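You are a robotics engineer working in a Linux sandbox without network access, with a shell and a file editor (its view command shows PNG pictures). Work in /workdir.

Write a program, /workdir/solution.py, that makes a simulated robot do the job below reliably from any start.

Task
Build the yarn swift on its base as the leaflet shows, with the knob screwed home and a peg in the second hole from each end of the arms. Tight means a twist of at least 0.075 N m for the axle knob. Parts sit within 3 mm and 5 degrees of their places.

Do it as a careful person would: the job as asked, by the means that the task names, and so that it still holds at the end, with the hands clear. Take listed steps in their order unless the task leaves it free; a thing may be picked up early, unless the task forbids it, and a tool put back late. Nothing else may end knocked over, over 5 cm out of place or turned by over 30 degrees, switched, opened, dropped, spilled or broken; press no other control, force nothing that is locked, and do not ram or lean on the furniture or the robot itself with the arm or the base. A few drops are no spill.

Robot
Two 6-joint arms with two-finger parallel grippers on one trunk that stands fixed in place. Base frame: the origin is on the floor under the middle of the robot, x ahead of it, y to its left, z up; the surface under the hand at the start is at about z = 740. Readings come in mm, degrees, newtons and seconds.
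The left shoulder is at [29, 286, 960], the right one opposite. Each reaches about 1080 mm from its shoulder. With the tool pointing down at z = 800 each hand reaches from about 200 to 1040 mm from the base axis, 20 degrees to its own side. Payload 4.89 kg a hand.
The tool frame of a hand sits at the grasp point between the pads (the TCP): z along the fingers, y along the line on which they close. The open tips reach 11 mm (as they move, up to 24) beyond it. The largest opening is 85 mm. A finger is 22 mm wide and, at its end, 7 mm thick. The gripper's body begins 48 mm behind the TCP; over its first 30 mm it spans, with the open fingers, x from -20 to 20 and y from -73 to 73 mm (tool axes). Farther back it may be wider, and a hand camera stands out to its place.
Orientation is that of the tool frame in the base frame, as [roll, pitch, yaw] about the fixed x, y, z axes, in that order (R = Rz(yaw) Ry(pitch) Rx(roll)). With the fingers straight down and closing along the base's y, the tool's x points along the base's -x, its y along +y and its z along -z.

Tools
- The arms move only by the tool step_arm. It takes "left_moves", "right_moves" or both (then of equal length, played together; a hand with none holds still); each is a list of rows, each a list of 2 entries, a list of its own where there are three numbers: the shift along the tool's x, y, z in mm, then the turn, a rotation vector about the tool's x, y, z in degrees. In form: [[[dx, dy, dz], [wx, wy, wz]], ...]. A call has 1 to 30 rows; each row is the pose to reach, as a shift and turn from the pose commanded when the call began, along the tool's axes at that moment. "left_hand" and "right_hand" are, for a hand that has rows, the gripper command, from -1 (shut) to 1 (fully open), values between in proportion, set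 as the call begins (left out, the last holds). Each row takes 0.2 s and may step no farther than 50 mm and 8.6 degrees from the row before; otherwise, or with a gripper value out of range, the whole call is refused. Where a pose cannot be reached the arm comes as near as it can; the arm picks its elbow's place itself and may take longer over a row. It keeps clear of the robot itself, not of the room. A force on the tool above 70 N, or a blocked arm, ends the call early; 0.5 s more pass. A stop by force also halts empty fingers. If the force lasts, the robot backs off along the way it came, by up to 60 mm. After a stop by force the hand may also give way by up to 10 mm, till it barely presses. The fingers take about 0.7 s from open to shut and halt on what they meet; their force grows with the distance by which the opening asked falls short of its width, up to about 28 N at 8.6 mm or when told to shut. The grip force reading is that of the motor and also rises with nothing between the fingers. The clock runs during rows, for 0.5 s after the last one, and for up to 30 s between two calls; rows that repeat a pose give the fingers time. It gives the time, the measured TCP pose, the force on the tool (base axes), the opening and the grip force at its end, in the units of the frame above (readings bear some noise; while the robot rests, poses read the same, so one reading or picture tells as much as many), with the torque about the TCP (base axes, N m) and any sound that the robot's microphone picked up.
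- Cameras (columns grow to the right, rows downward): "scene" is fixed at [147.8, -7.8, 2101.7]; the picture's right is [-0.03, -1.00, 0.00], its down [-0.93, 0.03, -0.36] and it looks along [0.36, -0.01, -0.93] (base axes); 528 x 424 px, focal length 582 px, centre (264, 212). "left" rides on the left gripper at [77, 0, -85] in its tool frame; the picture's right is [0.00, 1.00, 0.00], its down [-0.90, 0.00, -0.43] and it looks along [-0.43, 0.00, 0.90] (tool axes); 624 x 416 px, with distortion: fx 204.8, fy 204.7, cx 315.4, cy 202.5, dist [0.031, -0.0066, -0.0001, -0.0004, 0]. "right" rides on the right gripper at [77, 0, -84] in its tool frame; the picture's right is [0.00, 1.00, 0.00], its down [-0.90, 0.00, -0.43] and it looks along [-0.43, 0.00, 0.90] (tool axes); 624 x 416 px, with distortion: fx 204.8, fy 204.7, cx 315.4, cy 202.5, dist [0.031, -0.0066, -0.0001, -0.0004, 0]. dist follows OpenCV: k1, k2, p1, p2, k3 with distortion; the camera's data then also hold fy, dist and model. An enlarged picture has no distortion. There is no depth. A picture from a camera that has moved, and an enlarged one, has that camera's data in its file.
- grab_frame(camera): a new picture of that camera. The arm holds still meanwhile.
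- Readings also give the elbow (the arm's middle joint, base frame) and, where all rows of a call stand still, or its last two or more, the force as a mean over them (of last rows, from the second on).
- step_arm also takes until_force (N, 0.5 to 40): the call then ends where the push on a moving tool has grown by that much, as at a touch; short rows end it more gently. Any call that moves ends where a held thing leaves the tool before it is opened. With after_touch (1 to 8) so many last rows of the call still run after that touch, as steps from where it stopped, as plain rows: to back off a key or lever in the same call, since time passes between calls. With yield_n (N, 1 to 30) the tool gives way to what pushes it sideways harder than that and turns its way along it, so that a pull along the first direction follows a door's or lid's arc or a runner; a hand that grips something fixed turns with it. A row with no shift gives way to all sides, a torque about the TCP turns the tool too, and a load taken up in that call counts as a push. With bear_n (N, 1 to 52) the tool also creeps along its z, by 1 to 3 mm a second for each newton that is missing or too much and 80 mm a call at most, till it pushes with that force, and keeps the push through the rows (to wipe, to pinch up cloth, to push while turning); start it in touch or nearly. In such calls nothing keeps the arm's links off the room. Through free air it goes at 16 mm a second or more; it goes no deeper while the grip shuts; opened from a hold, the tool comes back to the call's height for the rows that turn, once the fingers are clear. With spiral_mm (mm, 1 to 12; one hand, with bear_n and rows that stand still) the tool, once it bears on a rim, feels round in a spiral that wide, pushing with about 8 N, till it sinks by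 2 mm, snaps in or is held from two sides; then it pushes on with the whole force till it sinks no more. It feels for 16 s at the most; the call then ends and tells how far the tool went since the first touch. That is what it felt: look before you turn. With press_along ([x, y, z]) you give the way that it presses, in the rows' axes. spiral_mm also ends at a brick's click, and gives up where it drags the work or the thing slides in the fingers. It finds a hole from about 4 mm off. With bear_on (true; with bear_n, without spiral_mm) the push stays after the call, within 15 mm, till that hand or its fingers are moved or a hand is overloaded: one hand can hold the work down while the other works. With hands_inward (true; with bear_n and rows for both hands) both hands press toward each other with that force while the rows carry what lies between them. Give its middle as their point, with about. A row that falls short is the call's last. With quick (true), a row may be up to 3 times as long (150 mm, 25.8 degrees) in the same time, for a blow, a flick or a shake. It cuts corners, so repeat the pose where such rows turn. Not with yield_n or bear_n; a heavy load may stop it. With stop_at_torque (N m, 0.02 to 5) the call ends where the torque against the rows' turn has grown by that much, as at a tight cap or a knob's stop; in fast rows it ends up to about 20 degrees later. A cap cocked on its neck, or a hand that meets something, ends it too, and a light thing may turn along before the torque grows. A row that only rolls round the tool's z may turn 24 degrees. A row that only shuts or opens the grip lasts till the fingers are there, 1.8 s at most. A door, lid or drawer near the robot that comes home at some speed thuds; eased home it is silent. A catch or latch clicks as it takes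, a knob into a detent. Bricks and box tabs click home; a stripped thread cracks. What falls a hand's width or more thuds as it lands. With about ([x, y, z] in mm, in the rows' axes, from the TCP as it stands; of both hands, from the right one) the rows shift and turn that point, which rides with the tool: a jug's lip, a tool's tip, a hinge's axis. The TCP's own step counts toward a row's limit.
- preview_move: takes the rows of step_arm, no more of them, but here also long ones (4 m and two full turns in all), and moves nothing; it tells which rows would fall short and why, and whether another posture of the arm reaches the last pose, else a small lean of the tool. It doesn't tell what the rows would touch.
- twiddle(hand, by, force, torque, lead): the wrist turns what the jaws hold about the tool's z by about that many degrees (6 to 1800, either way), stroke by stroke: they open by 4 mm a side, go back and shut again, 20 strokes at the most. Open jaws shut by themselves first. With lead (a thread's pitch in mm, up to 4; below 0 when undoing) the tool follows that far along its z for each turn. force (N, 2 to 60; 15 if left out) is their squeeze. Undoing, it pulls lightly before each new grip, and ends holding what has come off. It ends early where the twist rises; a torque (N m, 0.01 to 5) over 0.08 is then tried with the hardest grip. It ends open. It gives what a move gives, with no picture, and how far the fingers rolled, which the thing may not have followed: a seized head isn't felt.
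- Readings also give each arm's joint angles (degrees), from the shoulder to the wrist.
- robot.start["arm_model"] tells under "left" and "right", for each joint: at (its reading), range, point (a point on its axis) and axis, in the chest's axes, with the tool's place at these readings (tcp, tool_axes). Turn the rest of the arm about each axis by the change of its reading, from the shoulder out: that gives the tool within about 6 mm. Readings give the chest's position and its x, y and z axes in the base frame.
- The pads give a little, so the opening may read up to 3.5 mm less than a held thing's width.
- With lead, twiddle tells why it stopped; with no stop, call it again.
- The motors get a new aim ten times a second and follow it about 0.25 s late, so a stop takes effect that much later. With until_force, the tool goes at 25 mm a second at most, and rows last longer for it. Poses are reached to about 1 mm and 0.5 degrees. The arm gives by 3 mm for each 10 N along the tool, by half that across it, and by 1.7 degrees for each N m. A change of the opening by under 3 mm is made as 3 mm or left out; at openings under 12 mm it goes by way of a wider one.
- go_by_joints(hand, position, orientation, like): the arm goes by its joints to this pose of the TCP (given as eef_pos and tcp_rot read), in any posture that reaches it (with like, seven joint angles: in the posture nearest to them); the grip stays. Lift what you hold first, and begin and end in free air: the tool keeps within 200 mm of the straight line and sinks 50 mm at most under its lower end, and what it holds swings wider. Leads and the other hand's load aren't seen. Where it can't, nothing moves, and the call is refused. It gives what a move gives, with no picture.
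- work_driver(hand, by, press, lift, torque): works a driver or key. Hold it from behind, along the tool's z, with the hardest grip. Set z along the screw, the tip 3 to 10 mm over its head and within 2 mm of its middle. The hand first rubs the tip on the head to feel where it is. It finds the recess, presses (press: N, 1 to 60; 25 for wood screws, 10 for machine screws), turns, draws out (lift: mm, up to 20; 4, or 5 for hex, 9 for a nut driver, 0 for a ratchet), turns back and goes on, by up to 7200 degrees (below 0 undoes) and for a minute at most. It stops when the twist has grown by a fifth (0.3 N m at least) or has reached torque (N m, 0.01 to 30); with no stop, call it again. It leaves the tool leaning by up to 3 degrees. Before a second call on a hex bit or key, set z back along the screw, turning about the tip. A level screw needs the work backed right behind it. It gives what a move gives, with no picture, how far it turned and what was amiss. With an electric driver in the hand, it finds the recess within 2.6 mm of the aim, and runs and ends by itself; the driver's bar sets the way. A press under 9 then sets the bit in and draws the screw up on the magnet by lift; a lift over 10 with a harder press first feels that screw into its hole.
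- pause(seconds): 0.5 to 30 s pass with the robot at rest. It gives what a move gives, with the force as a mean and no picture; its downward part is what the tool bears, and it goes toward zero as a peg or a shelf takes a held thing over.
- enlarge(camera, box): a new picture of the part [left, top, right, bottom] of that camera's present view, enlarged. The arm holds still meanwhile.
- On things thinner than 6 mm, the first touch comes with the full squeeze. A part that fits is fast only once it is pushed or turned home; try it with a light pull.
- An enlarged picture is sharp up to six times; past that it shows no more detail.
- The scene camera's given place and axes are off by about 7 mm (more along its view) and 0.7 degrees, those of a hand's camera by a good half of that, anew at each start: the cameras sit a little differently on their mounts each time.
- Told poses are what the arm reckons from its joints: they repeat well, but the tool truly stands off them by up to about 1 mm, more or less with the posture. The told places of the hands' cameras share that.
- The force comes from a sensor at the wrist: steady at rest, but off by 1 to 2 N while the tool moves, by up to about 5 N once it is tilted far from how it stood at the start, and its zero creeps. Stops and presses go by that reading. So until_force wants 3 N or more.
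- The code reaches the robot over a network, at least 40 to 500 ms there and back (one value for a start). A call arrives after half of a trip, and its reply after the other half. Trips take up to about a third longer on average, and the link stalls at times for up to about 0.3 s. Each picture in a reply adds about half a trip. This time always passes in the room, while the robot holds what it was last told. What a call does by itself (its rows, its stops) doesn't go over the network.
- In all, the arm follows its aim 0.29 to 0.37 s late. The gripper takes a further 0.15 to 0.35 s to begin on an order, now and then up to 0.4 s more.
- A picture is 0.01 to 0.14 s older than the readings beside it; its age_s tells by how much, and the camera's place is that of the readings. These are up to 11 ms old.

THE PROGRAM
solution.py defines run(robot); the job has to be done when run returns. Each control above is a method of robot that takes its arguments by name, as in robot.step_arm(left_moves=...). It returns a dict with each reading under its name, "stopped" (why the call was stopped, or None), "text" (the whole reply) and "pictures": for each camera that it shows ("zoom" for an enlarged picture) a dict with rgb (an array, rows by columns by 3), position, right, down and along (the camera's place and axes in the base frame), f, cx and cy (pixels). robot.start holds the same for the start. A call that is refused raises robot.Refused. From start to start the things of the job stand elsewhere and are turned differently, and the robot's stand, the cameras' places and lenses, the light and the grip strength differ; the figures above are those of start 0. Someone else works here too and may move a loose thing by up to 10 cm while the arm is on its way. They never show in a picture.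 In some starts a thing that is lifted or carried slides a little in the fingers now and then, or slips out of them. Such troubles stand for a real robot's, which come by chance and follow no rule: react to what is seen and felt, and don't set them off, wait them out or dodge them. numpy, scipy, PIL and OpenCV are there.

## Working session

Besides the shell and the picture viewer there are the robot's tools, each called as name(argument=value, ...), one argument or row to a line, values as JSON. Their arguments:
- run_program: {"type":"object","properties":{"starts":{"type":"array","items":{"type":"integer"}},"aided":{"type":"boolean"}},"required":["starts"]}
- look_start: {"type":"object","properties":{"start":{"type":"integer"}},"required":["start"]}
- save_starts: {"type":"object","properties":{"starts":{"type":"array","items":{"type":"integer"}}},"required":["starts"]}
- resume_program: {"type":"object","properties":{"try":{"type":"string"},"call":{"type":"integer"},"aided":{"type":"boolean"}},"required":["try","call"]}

Start 0 reads:
clock: 0.0
left_eef_pos: [652.7, 144.8, 1019.2]
left_tcp_rot: [-180.0, 0.0, 180.0]
left_ft_force: [0.0, 0.0, 0.0]
left_wrist_torque: [0.0, 0.0, 0.0]
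left_opening: 85.2
left_finger_force: 0.0
left_joint angles: [13.1, 22.0, 0.0, 81.7, 103.7, 90.0, 13.1]
left_elbow: [213.1, 377.1, 1353.9]
right_eef_pos: [550.1, -381.5, 1038.7]
right_tcp_rot: [-179.8, 0.0, -179.9]
right_ft_force: [0.0, 0.0, 0.0]
right_wrist_torque: [0.0, 0.0, 0.0]
right_opening: 85.2
right_finger_force: 0.1
right_joint angles: [-11.3, -0.7, 0.0, 106.1, 105.5, 90.2, -11.3]
right_elbow: [57.0, -412.0, 1385.2]
chest position: [-0.0, 0.0, 959.9]
chest axes: [[1.0, 0.0004, 0.0], [-0.0004, 1.0, 0.0], [0.0, 0.0, 1.0]]
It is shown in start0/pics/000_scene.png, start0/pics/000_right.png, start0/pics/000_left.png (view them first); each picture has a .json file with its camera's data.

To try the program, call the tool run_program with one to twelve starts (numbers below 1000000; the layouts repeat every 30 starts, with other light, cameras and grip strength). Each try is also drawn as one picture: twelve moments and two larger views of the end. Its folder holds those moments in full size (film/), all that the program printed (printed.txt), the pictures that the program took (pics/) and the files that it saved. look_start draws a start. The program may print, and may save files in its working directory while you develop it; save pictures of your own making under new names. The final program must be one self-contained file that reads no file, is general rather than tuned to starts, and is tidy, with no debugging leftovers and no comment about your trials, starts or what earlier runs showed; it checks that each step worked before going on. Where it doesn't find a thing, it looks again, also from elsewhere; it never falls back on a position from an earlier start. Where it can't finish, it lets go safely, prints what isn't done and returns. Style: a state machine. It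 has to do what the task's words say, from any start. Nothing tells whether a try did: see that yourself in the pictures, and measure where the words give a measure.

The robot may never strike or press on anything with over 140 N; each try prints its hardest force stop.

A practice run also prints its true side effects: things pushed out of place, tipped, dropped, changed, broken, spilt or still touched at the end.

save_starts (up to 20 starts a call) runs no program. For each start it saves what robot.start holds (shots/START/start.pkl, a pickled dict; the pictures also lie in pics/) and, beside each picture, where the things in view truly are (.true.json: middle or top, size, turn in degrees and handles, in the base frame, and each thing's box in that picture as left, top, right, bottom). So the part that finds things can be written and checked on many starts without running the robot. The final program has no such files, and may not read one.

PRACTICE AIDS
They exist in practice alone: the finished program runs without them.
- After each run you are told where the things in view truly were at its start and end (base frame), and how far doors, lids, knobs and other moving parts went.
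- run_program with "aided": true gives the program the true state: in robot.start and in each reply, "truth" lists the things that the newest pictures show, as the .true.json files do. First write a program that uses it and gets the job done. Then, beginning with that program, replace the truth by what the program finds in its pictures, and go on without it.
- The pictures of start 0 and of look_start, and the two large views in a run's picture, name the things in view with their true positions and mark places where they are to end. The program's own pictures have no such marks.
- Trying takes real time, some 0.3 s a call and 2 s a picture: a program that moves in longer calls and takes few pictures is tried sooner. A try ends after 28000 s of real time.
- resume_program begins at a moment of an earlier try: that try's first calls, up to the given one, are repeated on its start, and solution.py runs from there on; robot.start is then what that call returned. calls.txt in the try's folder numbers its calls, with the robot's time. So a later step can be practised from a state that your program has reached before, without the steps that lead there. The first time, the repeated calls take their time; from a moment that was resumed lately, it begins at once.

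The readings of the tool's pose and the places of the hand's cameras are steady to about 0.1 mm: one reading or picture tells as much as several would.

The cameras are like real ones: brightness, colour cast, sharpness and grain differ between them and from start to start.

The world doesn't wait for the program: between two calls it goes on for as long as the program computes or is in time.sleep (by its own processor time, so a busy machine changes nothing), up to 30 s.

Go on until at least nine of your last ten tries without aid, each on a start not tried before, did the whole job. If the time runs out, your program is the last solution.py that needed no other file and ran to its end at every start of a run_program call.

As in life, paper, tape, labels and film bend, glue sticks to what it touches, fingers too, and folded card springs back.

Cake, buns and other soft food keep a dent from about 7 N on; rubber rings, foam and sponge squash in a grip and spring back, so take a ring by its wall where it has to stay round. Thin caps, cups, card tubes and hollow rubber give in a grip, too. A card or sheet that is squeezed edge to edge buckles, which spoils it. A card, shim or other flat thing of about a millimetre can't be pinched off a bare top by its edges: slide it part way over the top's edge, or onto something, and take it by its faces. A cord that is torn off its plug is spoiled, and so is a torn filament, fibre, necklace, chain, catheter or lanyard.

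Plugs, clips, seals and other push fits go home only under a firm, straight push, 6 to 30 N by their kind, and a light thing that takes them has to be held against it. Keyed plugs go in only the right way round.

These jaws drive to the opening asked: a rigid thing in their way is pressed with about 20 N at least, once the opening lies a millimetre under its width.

```bash
cd /workdir; ls -laR . | head -50; cat start0/pics/*.json; nproc; python3 -V
```

```text
.:
total 16
drwxr-xr-x  4 agent agent 4096 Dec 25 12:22 .
drwxr-xr-x 22 root  root  4096 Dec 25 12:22 ..
drwxr-xr-x  2 agent agent 4096 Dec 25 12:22 pics
drwxr-xr-x  3 agent agent 4096 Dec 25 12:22 start0

./pics:
total 8
drwxr-xr-x 2 agent agent 4096 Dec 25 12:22 .
drwxr-xr-x 4 agent agent 4096 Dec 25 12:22 ..

./start0:
total 12
drwxr-xr-x 3 agent agent 4096 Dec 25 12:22 .
drwxr-xr-x 4 agent agent 4096 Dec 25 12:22 ..
drwxr-xr-x 2 agent agent 4096 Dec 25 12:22 pics

./start0/pics:
total 1096
drwxr-xr-x 2 agent agent   4096 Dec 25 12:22 .
drwxr-xr-x 3 agent agent   4096 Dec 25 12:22 ..
-rw-r--r-- 1 agent agent    272 Jan  1  1970 000_left.json
-rw-r--r-- 1 agent agent 406476 Jan  1  1970 000_left.png
-rw-r--r-- 1 agent agent    275 Jan  1  1970 000_right.json
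-rw-r--r-- 1 agent agent 328640 Jan  1  1970 000_right.png
-rw-r--r-- 1 agent agent    196 Jan  1  1970 000_scene.json
-rw-r--r-- 1 agent agent 357558 Jan  1  1970 000_scene.png
{"position": [577.0, 144.9, 1103.6], "right": [0.0005, 1.0, 0.0012], "down": [0.9027, -0.0009, 0.4303], "along": [0.4303, 0.0008, -0.9027], "f": 204.8, "cx": 315.4, "cy": 202.5, "fy": 204.7, "dist": [0.031, -0.0066, -0.0001, -0.0004, 0], "model": "radial", "age_s": 0.052}{"position": [472.8, -381.1, 1123.2], "right": [-0.0004, 1.0, -0.0014], "down": [0.9022, 0.0009, 0.4312], "along": [0.4312, -0.0011, -0.9022], "f": 204.8, "cx": 315.4, "cy": 202.5, "fy": 204.7, "dist": [0.031, -0.0066, -0.0001, -0.0004, 0], "model": "radial", "age_s": 0.022}{"position": [147.8, -7.8, 2101.7], "right": [-0.0324, -0.9995, 0.0], "down": [-0.9311, 0.0302, -0.3635], "along": [0.3633, -0.0118, -0.9316], "f": 582.5, "cx": 264.0, "cy": 212.0, "age_s": 0.047}2
Python 3.13.15
```

View /workdir/start0/pics/000_scene.png

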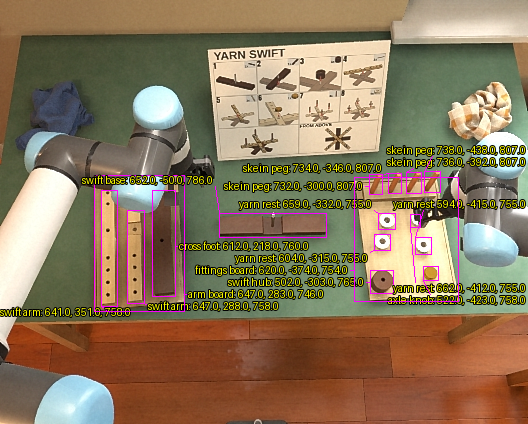

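View /workdir/start0/pics/000_right.png

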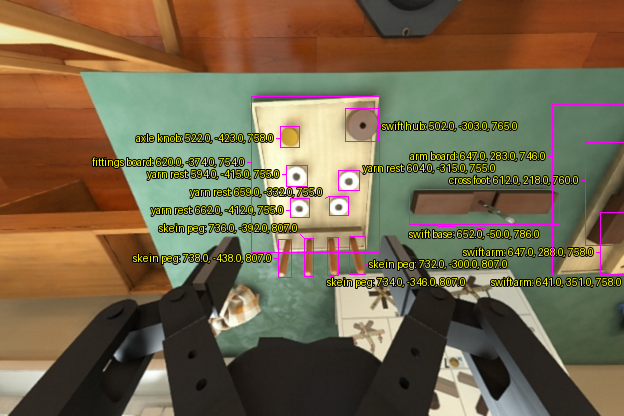

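View /workdir/start0/pics/000_left.png

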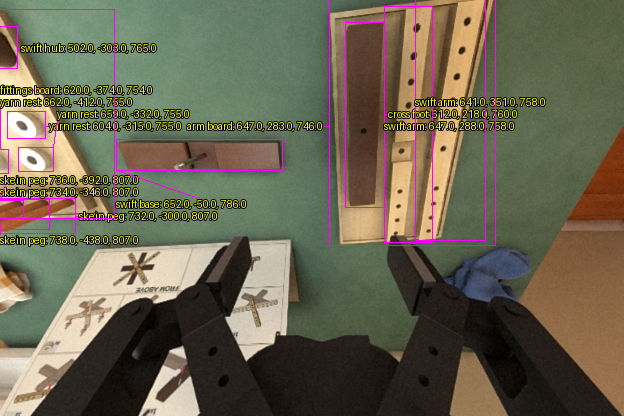

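save_starts(
  starts=[0,1,2,3,4,5,6,7,8,9,10,11,12,13,14,15,16,17,18,19],
)

```text
shots/0: start.pkl, pics/000_scene.true.json, pics/000_right.true.json, pics/000_left.true.json
shots/1: start.pkl, pics/000_scene.true.json, pics/000_right.true.json, pics/000_left.true.json
shots/2: start.pkl, pics/000_scene.true.json, pics/000_right.true.json, pics/000_left.true.json
shots/3: start.pkl, pics/000_scene.true.json, pics/000_right.true.json, pics/000_left.true.json
shots/4: start.pkl, pics/000_scene.true.json, pics/000_right.true.json, pics/000_left.true.json
shots/5: start.pkl, pics/000_scene.true.json, pics/000_right.true.json, pics/000_left.true.json
shots/6: start.pkl, pics/000_scene.true.json, pics/000_right.true.json, pics/000_left.true.json
shots/7: start.pkl, pics/000_scene.true.json, pics/000_right.true.json, pics/000_left.true.json
shots/8: start.pkl, pics/000_scene.true.json, pics/000_right.true.json, pics/000_left.true.json
shots/9: start.pkl, pics/000_scene.true.json, pics/000_right.true.json, pics/000_left.true.json
shots/10: start.pkl, pics/000_scene.true.json, pics/000_right.true.json, pics/000_left.true.json
shots/11: start.pkl, pics/000_scene.true.json, pics/000_right.true.json, pics/000_left.true.json
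shots/12: start.pkl, pics/000_scene.true.json, pics/000_right.true.json, pics/000_left.true.json
shots/13: start.pkl, pics/000_scene.true.json, pics/000_right.true.json, pics/000_left.true.json
shots/14: start.pkl, pics/000_scene.true.json, pics/000_right.true.json, pics/000_left.true.json
shots/15: start.pkl, pics/000_scene.true.json, pics/000_right.true.json, pics/000_left.true.json
shots/16: start.pkl, pics/000_scene.true.json, pics/000_right.true.json, pics/000_left.true.json
shots/17: start.pkl, pics/000_scene.true.json, pics/000_right.true.json, pics/000_left.true.json
shots/18: start.pkl, pics/000_scene.true.json, pics/000_right.true.json, pics/000_left.true.json
shots/19: start.pkl, pics/000_scene.true.json, pics/000_right.true.json, pics/000_left.true.json
```

```bash
cd /workdir; cat > solution.py <<'E'
import numpy as np
from PIL import Image
def run(robot):
    print({k:v for k,v in robot.start.items() if k not in('pictures',)})
    r=robot.enlarge(camera='scene',box=[200,35,400,170])
    print(r['text'])
    print({k:(v if k!='rgb' else v.shape) for k,v in r['pictures']['zoom'].items()})
    for b in ([205,50,305,120],[295,45,395,115],[205,90,305,160],[295,90,395,160],[205,190,335,260],[350,160,470,305],[90,175,200,315]):
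        r=robot.enlarge(camera='scene',box=b)
E
```

```text
(no output)
```

run_program(
  starts=[0],
  aided=true,
)

```text
start 0: the program ran to its end; ended at 4 s after 8 calls; force stops 0; side effects: none; picture: runs/002_start0/film.png
truly, at the start (base frame, mm): cross foot middle [612.0, 218.0, 760.0], turned 5.0 degrees; swift hub middle [502.0, -303.0, 765.0], turned -44.0 degrees; swift arm middle [647.0, 288.0, 758.0], turned 5.0 degrees; swift arm middle [641.0, 351.0, 758.0], turned 5.0 degrees; skein peg middle [732.0, -300.0, 807.0], turned -88.0 degrees; yarn rest middle [604.0, -315.0, 755.0], turned 96.0 degrees; skein peg middle [734.0, -346.0, 807.0], turned -88.0 degrees; yarn rest middle [594.0, -415.0, 755.0], turned -88.0 degrees; skein peg middle [736.0, -392.0, 807.0], turned -88.0 degrees; yarn rest middle [659.0, -332.0, 755.0], turned -88.0 degrees; skein peg middle [738.0, -438.0, 807.0], turned -88.0 degrees; yarn rest middle [662.0, -412.0, 755.0], turned -88.0 degrees; axle knob middle [522.0, -423.0, 758.0], turned -88.0 degrees; fittings board middle [620.0, -374.0, 754.0], turned -88.0 degrees; arm board middle [647.0, 283.0, 746.0], turned -85.0 degrees; swift base middle [652.0, -50.0, 786.0], turned -90.0 degrees
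truly, at the end (base frame, mm): cross foot middle [612.0, 218.0, 760.0], turned 5.0 degrees; swift hub middle [502.0, -303.0, 765.0], turned -44.0 degrees; swift arm middle [647.0, 288.0, 758.0], turned 5.0 degrees; swift arm middle [641.0, 351.0, 758.0], turned 5.0 degrees; skein peg middle [732.0, -300.0, 807.0], turned -88.0 degrees; yarn rest middle [604.0, -315.0, 755.0], turned 96.0 degrees; skein peg middle [734.0, -346.0, 807.0], turned -88.0 degrees; yarn rest middle [594.0, -415.0, 755.0], turned -88.0 degrees; skein peg middle [736.0, -392.0, 807.0], turned -88.0 degrees; yarn rest middle [659.0, -332.0, 755.0], turned -88.0 degrees; skein peg middle [738.0, -438.0, 807.0], turned -88.0 degrees; yarn rest middle [662.0, -412.0, 755.0], turned -88.0 degrees; axle knob middle [522.0, -423.0, 758.0], turned -88.0 degrees; fittings board middle [620.0, -374.0, 754.0], turned -88.0 degrees; arm board middle [647.0, 283.0, 746.0], turned -85.0 degrees; swift base middle [652.0, -50.0, 786.0], turned -90.0 degrees
, 14.0, 112.0], 'yaw': -88.0, 'tilt': 0, 'foot_top_z': [751.0, 863.0]}, {'name': 'yarn rest', 'centre': [662.0, -412.0, 755.0], 'size': [38.0, 38.0, 14.0], 'yaw': -88.0, 'tilt': 0, 'foot_top_z': [748.0, 762.0]}, {'name': 'axle knob', 'centre': [522.0, -423.0, 758.0], 'size': [32.0, 32.0, 20.0], 'yaw': -88.0, 'tilt': 0, 'foot_top_z': [748.0, 768.0]}, {'name': 'fittings board', 'centre': [620.0, -374.0, 754.0], 'size': [210.0, 310.0, 28.0], 'yaw': -88.0, 'tilt': 0, 'foot_top_z': [740.0, 768.0]}, {'name': 'arm board', 'centre': [647.0, 283.0, 746.0], 'size': [210.0, 380.0, 12.0], 'yaw': -85.0, 'tilt': 0, 'foot_top_z': [740.0, 752.0]}, {'name': 'swift base', 'centre': [652.0, -50.0, 786.0], 'size': [260.0, 45.0, 92.0], 'yaw': -90.0, 'tilt': 0, 'foot_top_z':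 [740.0, 832.0]}], 'arm_model': {'left': {'at': [13.1, 21.96, 0.0, 81.75, 103.7, 89.98, 13.11], 'range': [[-170.0, 170.0], [-95.0, 112.0], [0.0, 0.0], [2.0, 164.0], [-66.0, 273.0], [-170.0, 170.0], [-175.0, 175.0]], 'point': [[60.0, 420.0, 0.0], [28.7, 285.6, 0.0], [28.7, 285.6, 0.0], [213.2, 377.2, 394.2], [584.1, 290.8, 301.3], [555.4, 167.1, 301.3], [652.7, 144.5, 201.3]], 'axis': [[0.0, 0.0, -1.0], [0.2267, 0.974, 0.0], [0.0, 0.0, 0.0], [0.2267, 0.974, 0.0], [-0.2267, -0.974, 0.0], [0.974, -0.2267, -0.0002], [0.0002, 0.0003, 1.0]], 'slides': [False, False, False, False, False, False, False], 'tcp': [652.7, 144.4, 59.2], 'tool_axes': [[-1.0, -0.0001, 0.0002], [-0.0001, 1.0, -0.0003], [-0.0002, -0.0003, -1.0]]}, 'right': {'at': [-11.26, -0.69, 0.0, 106.14, 105.52, 90.16, -11.31], 'range': [[-170.0, 170.0], [-95.0, 112.0], [0.0, 0.0], [2.0, 164.0], [-66.0, 273.0], [-170.0, 170.0], [-175.0, 175.0]], 'point': [[60.0, -420.0, 0.0], [86.9, -284.7, 0.0], [86.9, -284.7, 0.0], [56.4, -412.1, 425.0], [426.9, -485.9, 320.5], [451.7, -361.4, 320.5], [549.9, -381.2, 220.6]], 'axis': [[0.0, 0.0, 1.0], [0.1952, 0.9808, 0.0], [0.0, 0.0, 0.0], [0.1952, 0.9808, 0.0], [-0.1952, -0.9808, 0.0], [-0.9808, 0.1952, -0.0012], [0.0006, -0.0029, -1.0]], 'slides': [False, False, False, False, False, False, False], 'tcp': [550.0, -381.6, 78.6], 'tool_axes': [[-1.0, -0.0009, -0.0006], [-0.0009, 1.0, -0.0029], [0.0006, -0.0029, -1.0]]}}}
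2.64 times; it has an f, cx and cy of its own
{'position': array([ 147.8,   -7.8, 2101.7]), 'right': array([-0.0324, -0.9995,  0.    ]), 'down': array([-0.9311,  0.0302, -0.3635]), 'along': array([ 0.3633, -0.0118, -0.9316]), 'f': 1537.7, 'cx': 169.0, 'cy': 501.1, 'age_s': 0.028, 'rgb': (424, 528, 3)}
```

```bash
cd /workdir; ls -R runs | head -50; head -c 5000 runs/002_start0/printed.txt; cat shots/0/pics/000_scene.true.json; python3 -c "
from PIL import Image
import glob
fs=sorted(glob.glob('runs/002_start0/pics/*zoom*.png'));print(fs)
im=Image.new('RGB',(1056*1,848))
for i,f in enumerate(fs[1:5]): im.paste(Image.open(f),((i%2)*528,(i//2)*424))
im=im.resize((1584,1272),Image.LANCZOS);im.save('/tmp/a.png')
im=Image.new('RGB',(1056*1,848))
for i,f in enumerate([fs[0]]+fs[5:8]): im.paste(Image.open(f),((i%2)*528,(i//2)*424))
im=im.resize((1584,1272),Image.LANCZOS);im.save('/tmp/b.png')
"
```

```text
runs:
002_start0

runs/002_start0:
calls.txt
film
film.png
pics
printed.txt
solution.py

runs/002_start0/film:
00_0s.png
01_0s.png
02_0s.png
03_0s.png
04_0s.png
05_0s.png
06_4s.png
07_4s.png
08_4s.png
09_4s.png
10_4s.png
11_4s.png

runs/002_start0/pics:
000_left.json
000_left.png
000_right.json
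000_right.png
000_scene.json
000_scene.png
001_zoom.json
001_zoom.png
002_zoom.json
002_zoom.png
003_zoom.json
003_zoom.png
004_zoom.json
004_zoom.png
005_zoom.json
005_zoom.png
006_zoom.json
006_zoom.png
007_zoom.json
007_zoom.png
008_zoom.json
008_zoom.png
{'stopped': None, 'text': 'clock: 0.0\nleft_eef_pos: [652.7, 144.8, 1019.2]\nleft_tcp_rot: [-180.0, 0.0, 180.0]\nleft_ft_force: [0.0, 0.0, 0.0]\nleft_wrist_torque: [0.0, 0.0, 0.0]\nleft_opening: 85.2\nleft_finger_force: 0.0\nleft_joint angles: [13.1, 22.0, 0.0, 81.7, 103.7, 90.0, 13.1]\nleft_elbow: [213.1, 377.1, 1353.9]\nright_eef_pos: [550.1, -381.5, 1038.7]\nright_tcp_rot: [-179.8, 0.0, -179.9]\nright_ft_force: [0.0, 0.0, 0.0]\nright_wrist_torque: [0.0, 0.0, 0.0]\nright_opening: 85.2\nright_finger_force: 0.1\nright_joint angles: [-11.3, -0.7, 0.0, 106.1, 105.5, 90.2, -11.3]\nright_elbow: [57.0, -412.0, 1385.2]\nchest position: [-0.0, 0.0, 959.9]\nchest axes: [[1.0, 0.0004, 0.0], [-0.0004, 1.0, 0.0], [0.0, 0.0, 1.0]]', 'clock': 0.0, 'left_eef_pos': [652.7, 144.8, 1019.2], 'left_tcp_rot': [-180.0, 0.0, 180.0], 'left_ft_force': [0.0, 0.0, 0.0], 'left_wrist_torque': [0.0, 0.0, 0.0], 'left_opening': 85.2, 'left_finger_force': 0.0, 'left_joint angles': [13.1, 22.0, 0.0, 81.7, 103.7, 90.0, 13.1], 'left_elbow': [213.1, 377.1, 1353.9], 'right_eef_pos': [550.1, -381.5, 1038.7], 'right_tcp_rot': [-179.8, 0.0, -179.9], 'right_ft_force': [0.0, 0.0, 0.0], 'right_wrist_torque': [0.0, 0.0, 0.0], 'right_opening': 85.2, 'right_finger_force': 0.1, 'right_joint angles': [-11.3, -0.7, 0.0, 106.1, 105.5, 90.2, -11.3], 'right_elbow': [57.0, -412.0, 1385.2], 'chest position': [-0.0, 0.0, 959.9], 'chest axes': [[1.0, 0.0004, 0.0], [-0.0004, 1.0, 0.0], [0.0, 0.0, 1.0]], 'truth': [{'name': 'cross foot', 'centre': [612.0, 218.0, 760.0], 'size':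 [260.0, 45.0, 24.0], 'yaw': 5.0, 'tilt': 0, 'foot_top_z': [748.0, 772.0]}, {'name': 'swift hub', 'centre': [502.0, -303.0, 765.0], 'size': [48.0, 48.0, 35.0], 'yaw': -44.0, 'tilt': 0, 'foot_top_z': [748.0, 783.0]}, {'name': 'swift arm', 'centre': [647.0, 288.0, 758.0], 'size': [360.0, 32.0, 20.0], 'yaw': 5.0, 'tilt': 0, 'foot_top_z': [748.0, 768.0]}, {'name': 'swift arm', 'centre': [641.0, 351.0, 758.0], 'size': [360.0, 32.0, 20.0], 'yaw': 5.0, 'tilt': 180, 'foot_top_z': [748.0, 768.0]}, {'name': 'skein peg', 'centre': [732.0, -300.0, 807.0], 'size': [14.0, 14.0, 112.0], 'yaw': -88.0, 'tilt': 0, 'foot_top_z': [751.0, 863.0]}, {'name': 'yarn rest', 'centre': [604.0, -315.0, 755.0], 'size': [38.0, 38.0, 14.0], 'yaw': 96.0, 'tilt': 0, 'foot_top_z': [748.0, 762.0]}, {'name': 'skein peg', 'centre': [734.0, -346.0, 807.0], 'size': [14.0, 14.0, 112.0], 'yaw': -88.0, 'tilt': 0, 'foot_top_z': [751.0, 863.0]}, {'name': 'yarn rest', 'centre': [594.0, -415.0, 755.0], 'size': [38.0, 38.0, 14.0], 'yaw': -88.0, 'tilt': 0, 'foot_top_z': [748.0, 762.0]}, {'name': 'skein peg', 'centre': [736.0, -392.0, 807.0], 'size': [14.0, 14.0, 112.0], 'yaw': -88.0, 'tilt': 0, 'foot_top_z': [751.0, 863.0]}, {'name': 'yarn rest', 'centre': [659.0, -332.0, 755.0], 'size': [38.0, 38.0, 14.0], 'yaw': -88.0, 'tilt': 0, 'foot_top_z': [748.0, 762.0]}, {'name': 'skein peg', 'centre': [738.0, -438.0, 807.0], 'size': [14.0, 14.0, 112.0], 'yaw': -88.0, 'tilt': 0, 'foot_top_z': [751.0, 863.0]}, {'name': 'yarn rest', 'centre': [662.0, -412.0, 755.0], 'size': [38.0, 38.0, 14.0], 'yaw': -88.0, 'tilt': 0, 'foot_top_z': [748.0, 762.0]}, {'name': 'axle knob', 'centre': [522.0, -423.0, 758.0], 'size': [32.0, 32.0, 20.0], 'yaw': -88.0, 'tilt': 0, 'foot_top_z': [748.0, 768.0]}, {'name': 'fittings board', 'centre': [620.0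, -374.0, 754.0], 'size': [210.0, 310.0, 28.0], 'yaw': -88.0, 'tilt': 0, 'foot_top_z': [740.0, 768.0]}, {'name': 'arm board', 'centre': [647.0, 283.0, 746.0], 'size': [210.0, 380.0, 12.0], 'yaw': -85.0, 'tilt': 0, 'foot_top_z': [740.0, 752.0]}, {'name': 'swift base', 'centre': [652.0, -50.0, 786.0], 'size': [260.0, 45.0, 92.0], 'yaw': -90.0, 'tilt': 0, 'foot_top_z': [740.0, 832.0]}], 'arm_model': {'left': {'at': [13.1, 21.96, 0.0, 81.75, 103.7, 89.98, 13.11], 'range': [[-170.0, 170.0], [-95.0, 112.0], [0.0, 0.0], [2.0, 164.0], [-66.0, 273.0], [-170.0, 170.0], [-175.0, 175.0]], 'point': [[60.0, 420.0, 0.0], [28.7, 285.6, 0.0], [28.7, 285.6, 0.0], [213.2, 377.2, 394.2], [584.1, 290.8, 301.3], [555.4, 167.1, 301.3], [652.7, 144.5, 201.3]], 'axis': [[0.0, 0.0, -1.0], [0.2267, 0.974, 0.0], [0.0, 0.0, 0.0], [0.2267, 0.974, 0.0], [-0.2267, -0.974, 0.0], [0.974, -0.2267, -0.0002], [0.0002, 0.0003, 1.0]], 'slides': [False, False, False, False, False, False, False], 'tcp': [652.7, 144.4, 59.2], 'tool_axes': [[-1.0, -0.0001, 0.0002], [-0.0001, 1.0, -0.0003], [-0.0002, -0.0003, -1.0]]}, 'right': {'at': [-11.26, -0.69, 0.0, 106.14, 105.52, 90.16, -11.31], 'range': [[-170.0, 170.0], [-95.0, 112.0], [0.0, 0.0], [2.0, 164.0], [-66.0, 273.0], [-170.0, 170.0], [-175.0, 175.0]], 'point': [[60.0, -420.0, 0.0], [86.9, -284.7, 0.0], [86.9, -284.7, 0.0], [56.4, -412.1, 425.0], [426.9, -485.9, 320.5], [451.7, -361.4, 320.5], [549.9, -381.2, 220.6]], 'axis': [[0.0, 0.0, 1.0], [0.1952, 0.9808, 0.0], [0.0, 0.0, 0.0], [0.1952, 0.9808, 0.0], [-0.1952, -0.9808, 0.0], [-0.9808, 0.1952, -0.0012], [0.0006, -0.0029, -1.0]], 'slides': [False, False, False, False{"time_s": 0.0, "things": [{"name": "cross foot", "centre": [612.0, 218.0, 760.0], "size": [260.0, 45.0, 24.0], "yaw": 5.0, "tilt": 0, "foot_top_z":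 [748.0, 772.0], "box": [152, 190, 175, 296]}, {"name": "swift hub", "centre": [502.0, -303.0, 765.0], "size": [48.0, 48.0, 35.0], "yaw": -44.0, "tilt": 0, "foot_top_z": [748.0, 783.0], "box": [370, 270, 393, 293]}, {"name": "swift arm", "centre": [647.0, 288.0, 758.0], "size": [360.0, 32.0, 20.0], "yaw": 5.0, "tilt": 0, "foot_top_z": [748.0, 768.0], "box": [127, 210, 144, 303]}, {"name": "swift arm", "centre": [641.0, 351.0, 758.0], "size": [360.0, 32.0, 20.0], "yaw": 5.0, "tilt": 180, "foot_top_z": [748.0, 768.0], "box": [101, 190, 117, 306]}, {"name": "skein peg", "centre": [732.0, -300.0, 807.0], "size": [14.0, 14.0, 112.0], "yaw": -88.0, "tilt": 0, "foot_top_z": [751.0, 863.0], "box": [369, 174, 382, 194]}, {"name": "yarn rest", "centre": [604.0, -315.0, 755.0], "size": [38.0, 38.0, 14.0], "yaw": 96.0, "tilt": 0, "foot_top_z": [748.0, 762.0], "box": [374, 234, 390, 250]}, {"name": "skein peg", "centre": [734.0, -346.0, 807.0], "size": [14.0, 14.0, 112.0], "yaw": -88.0, "tilt": 0, "foot_top_z": [751.0, 863.0], "box": [388, 173, 401, 193]}, {"name": "yarn rest", "centre": [594.0, -415.0, 755.0], "size": [38.0, 38.0, 14.0], "yaw": -88.0, "tilt": 0, "foot_top_z": [748.0, 762.0], "box": [415, 237, 431, 254]}, {"name": "skein peg", "centre": [736.0, -392.0, 807.0], "size": [14.0, 14.0, 112.0], "yaw": -88.0, "tilt": 0, "foot_top_z": [751.0, 863.0], "box": [406, 172, 421, 193]}, {"name": "yarn rest", "centre": [659.0, -332.0, 755.0], "size": [38.0, 38.0, 14.0], "yaw": -88.0, "tilt": 0, "foot_top_z": [748.0, 762.0], "box": [378, 213, 395, 229]}, {"name": "skein peg", "centre": [738.0, -438.0, 807.0], "size": [14.0, 14.0, 112.0], "yaw": -88.0, "tilt": 0, "foot_top_z": [751.0, 863.0], "box": [424, 171, 440, 192]}, {"name": "yarn rest", "centre": [662.0, -412.0, 755.0], "size":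 [38.0, 38.0, 14.0], "yaw": -88.0, "tilt": 0, "foot_top_z": [748.0, 762.0], "box": [410, 214, 420, 227]}, {"name": "axle knob", "centre": [522.0, -423.0, 758.0], "size": [32.0, 32.0, 20.0], "yaw": -88.0, "tilt": 0, "foot_top_z": [748.0, 768.0], "box": [423, 266, 438, 280]}, {"name": "fittings board", "centre": [620.0, -374.0, 754.0], "size": [210.0, 310.0, 28.0], "yaw": -88.0, "tilt": 0, "foot_top_z": [740.0, 768.0], "box": [354, 177, 458, 301]}, {"name": "arm board", "centre": [647.0, 283.0, 746.0], "size": [210.0, 380.0, 12.0], "yaw": -85.0, "tilt": 0, "foot_top_z": [740.0, 752.0], "box": [94, 175, 184, 311]}, {"name": "swift base", "centre": [652.0, -50.0, 786.0], "size": [260.0, 45.0, 92.0], "yaw": -90.0, "tilt": 0, "foot_top_z": [740.0, 832.0], "box": [219, 213, 326, 237]}]}['runs/002_start0/pics/001_zoom.png', 'runs/002_start0/pics/002_zoom.png', 'runs/002_start0/pics/003_zoom.png', 'runs/002_start0/pics/004_zoom.png', 'runs/002_start0/pics/005_zoom.png', 'runs/002_start0/pics/006_zoom.png', 'runs/002_start0/pics/007_zoom.png', 'runs/002_start0/pics/008_zoom.png']
```

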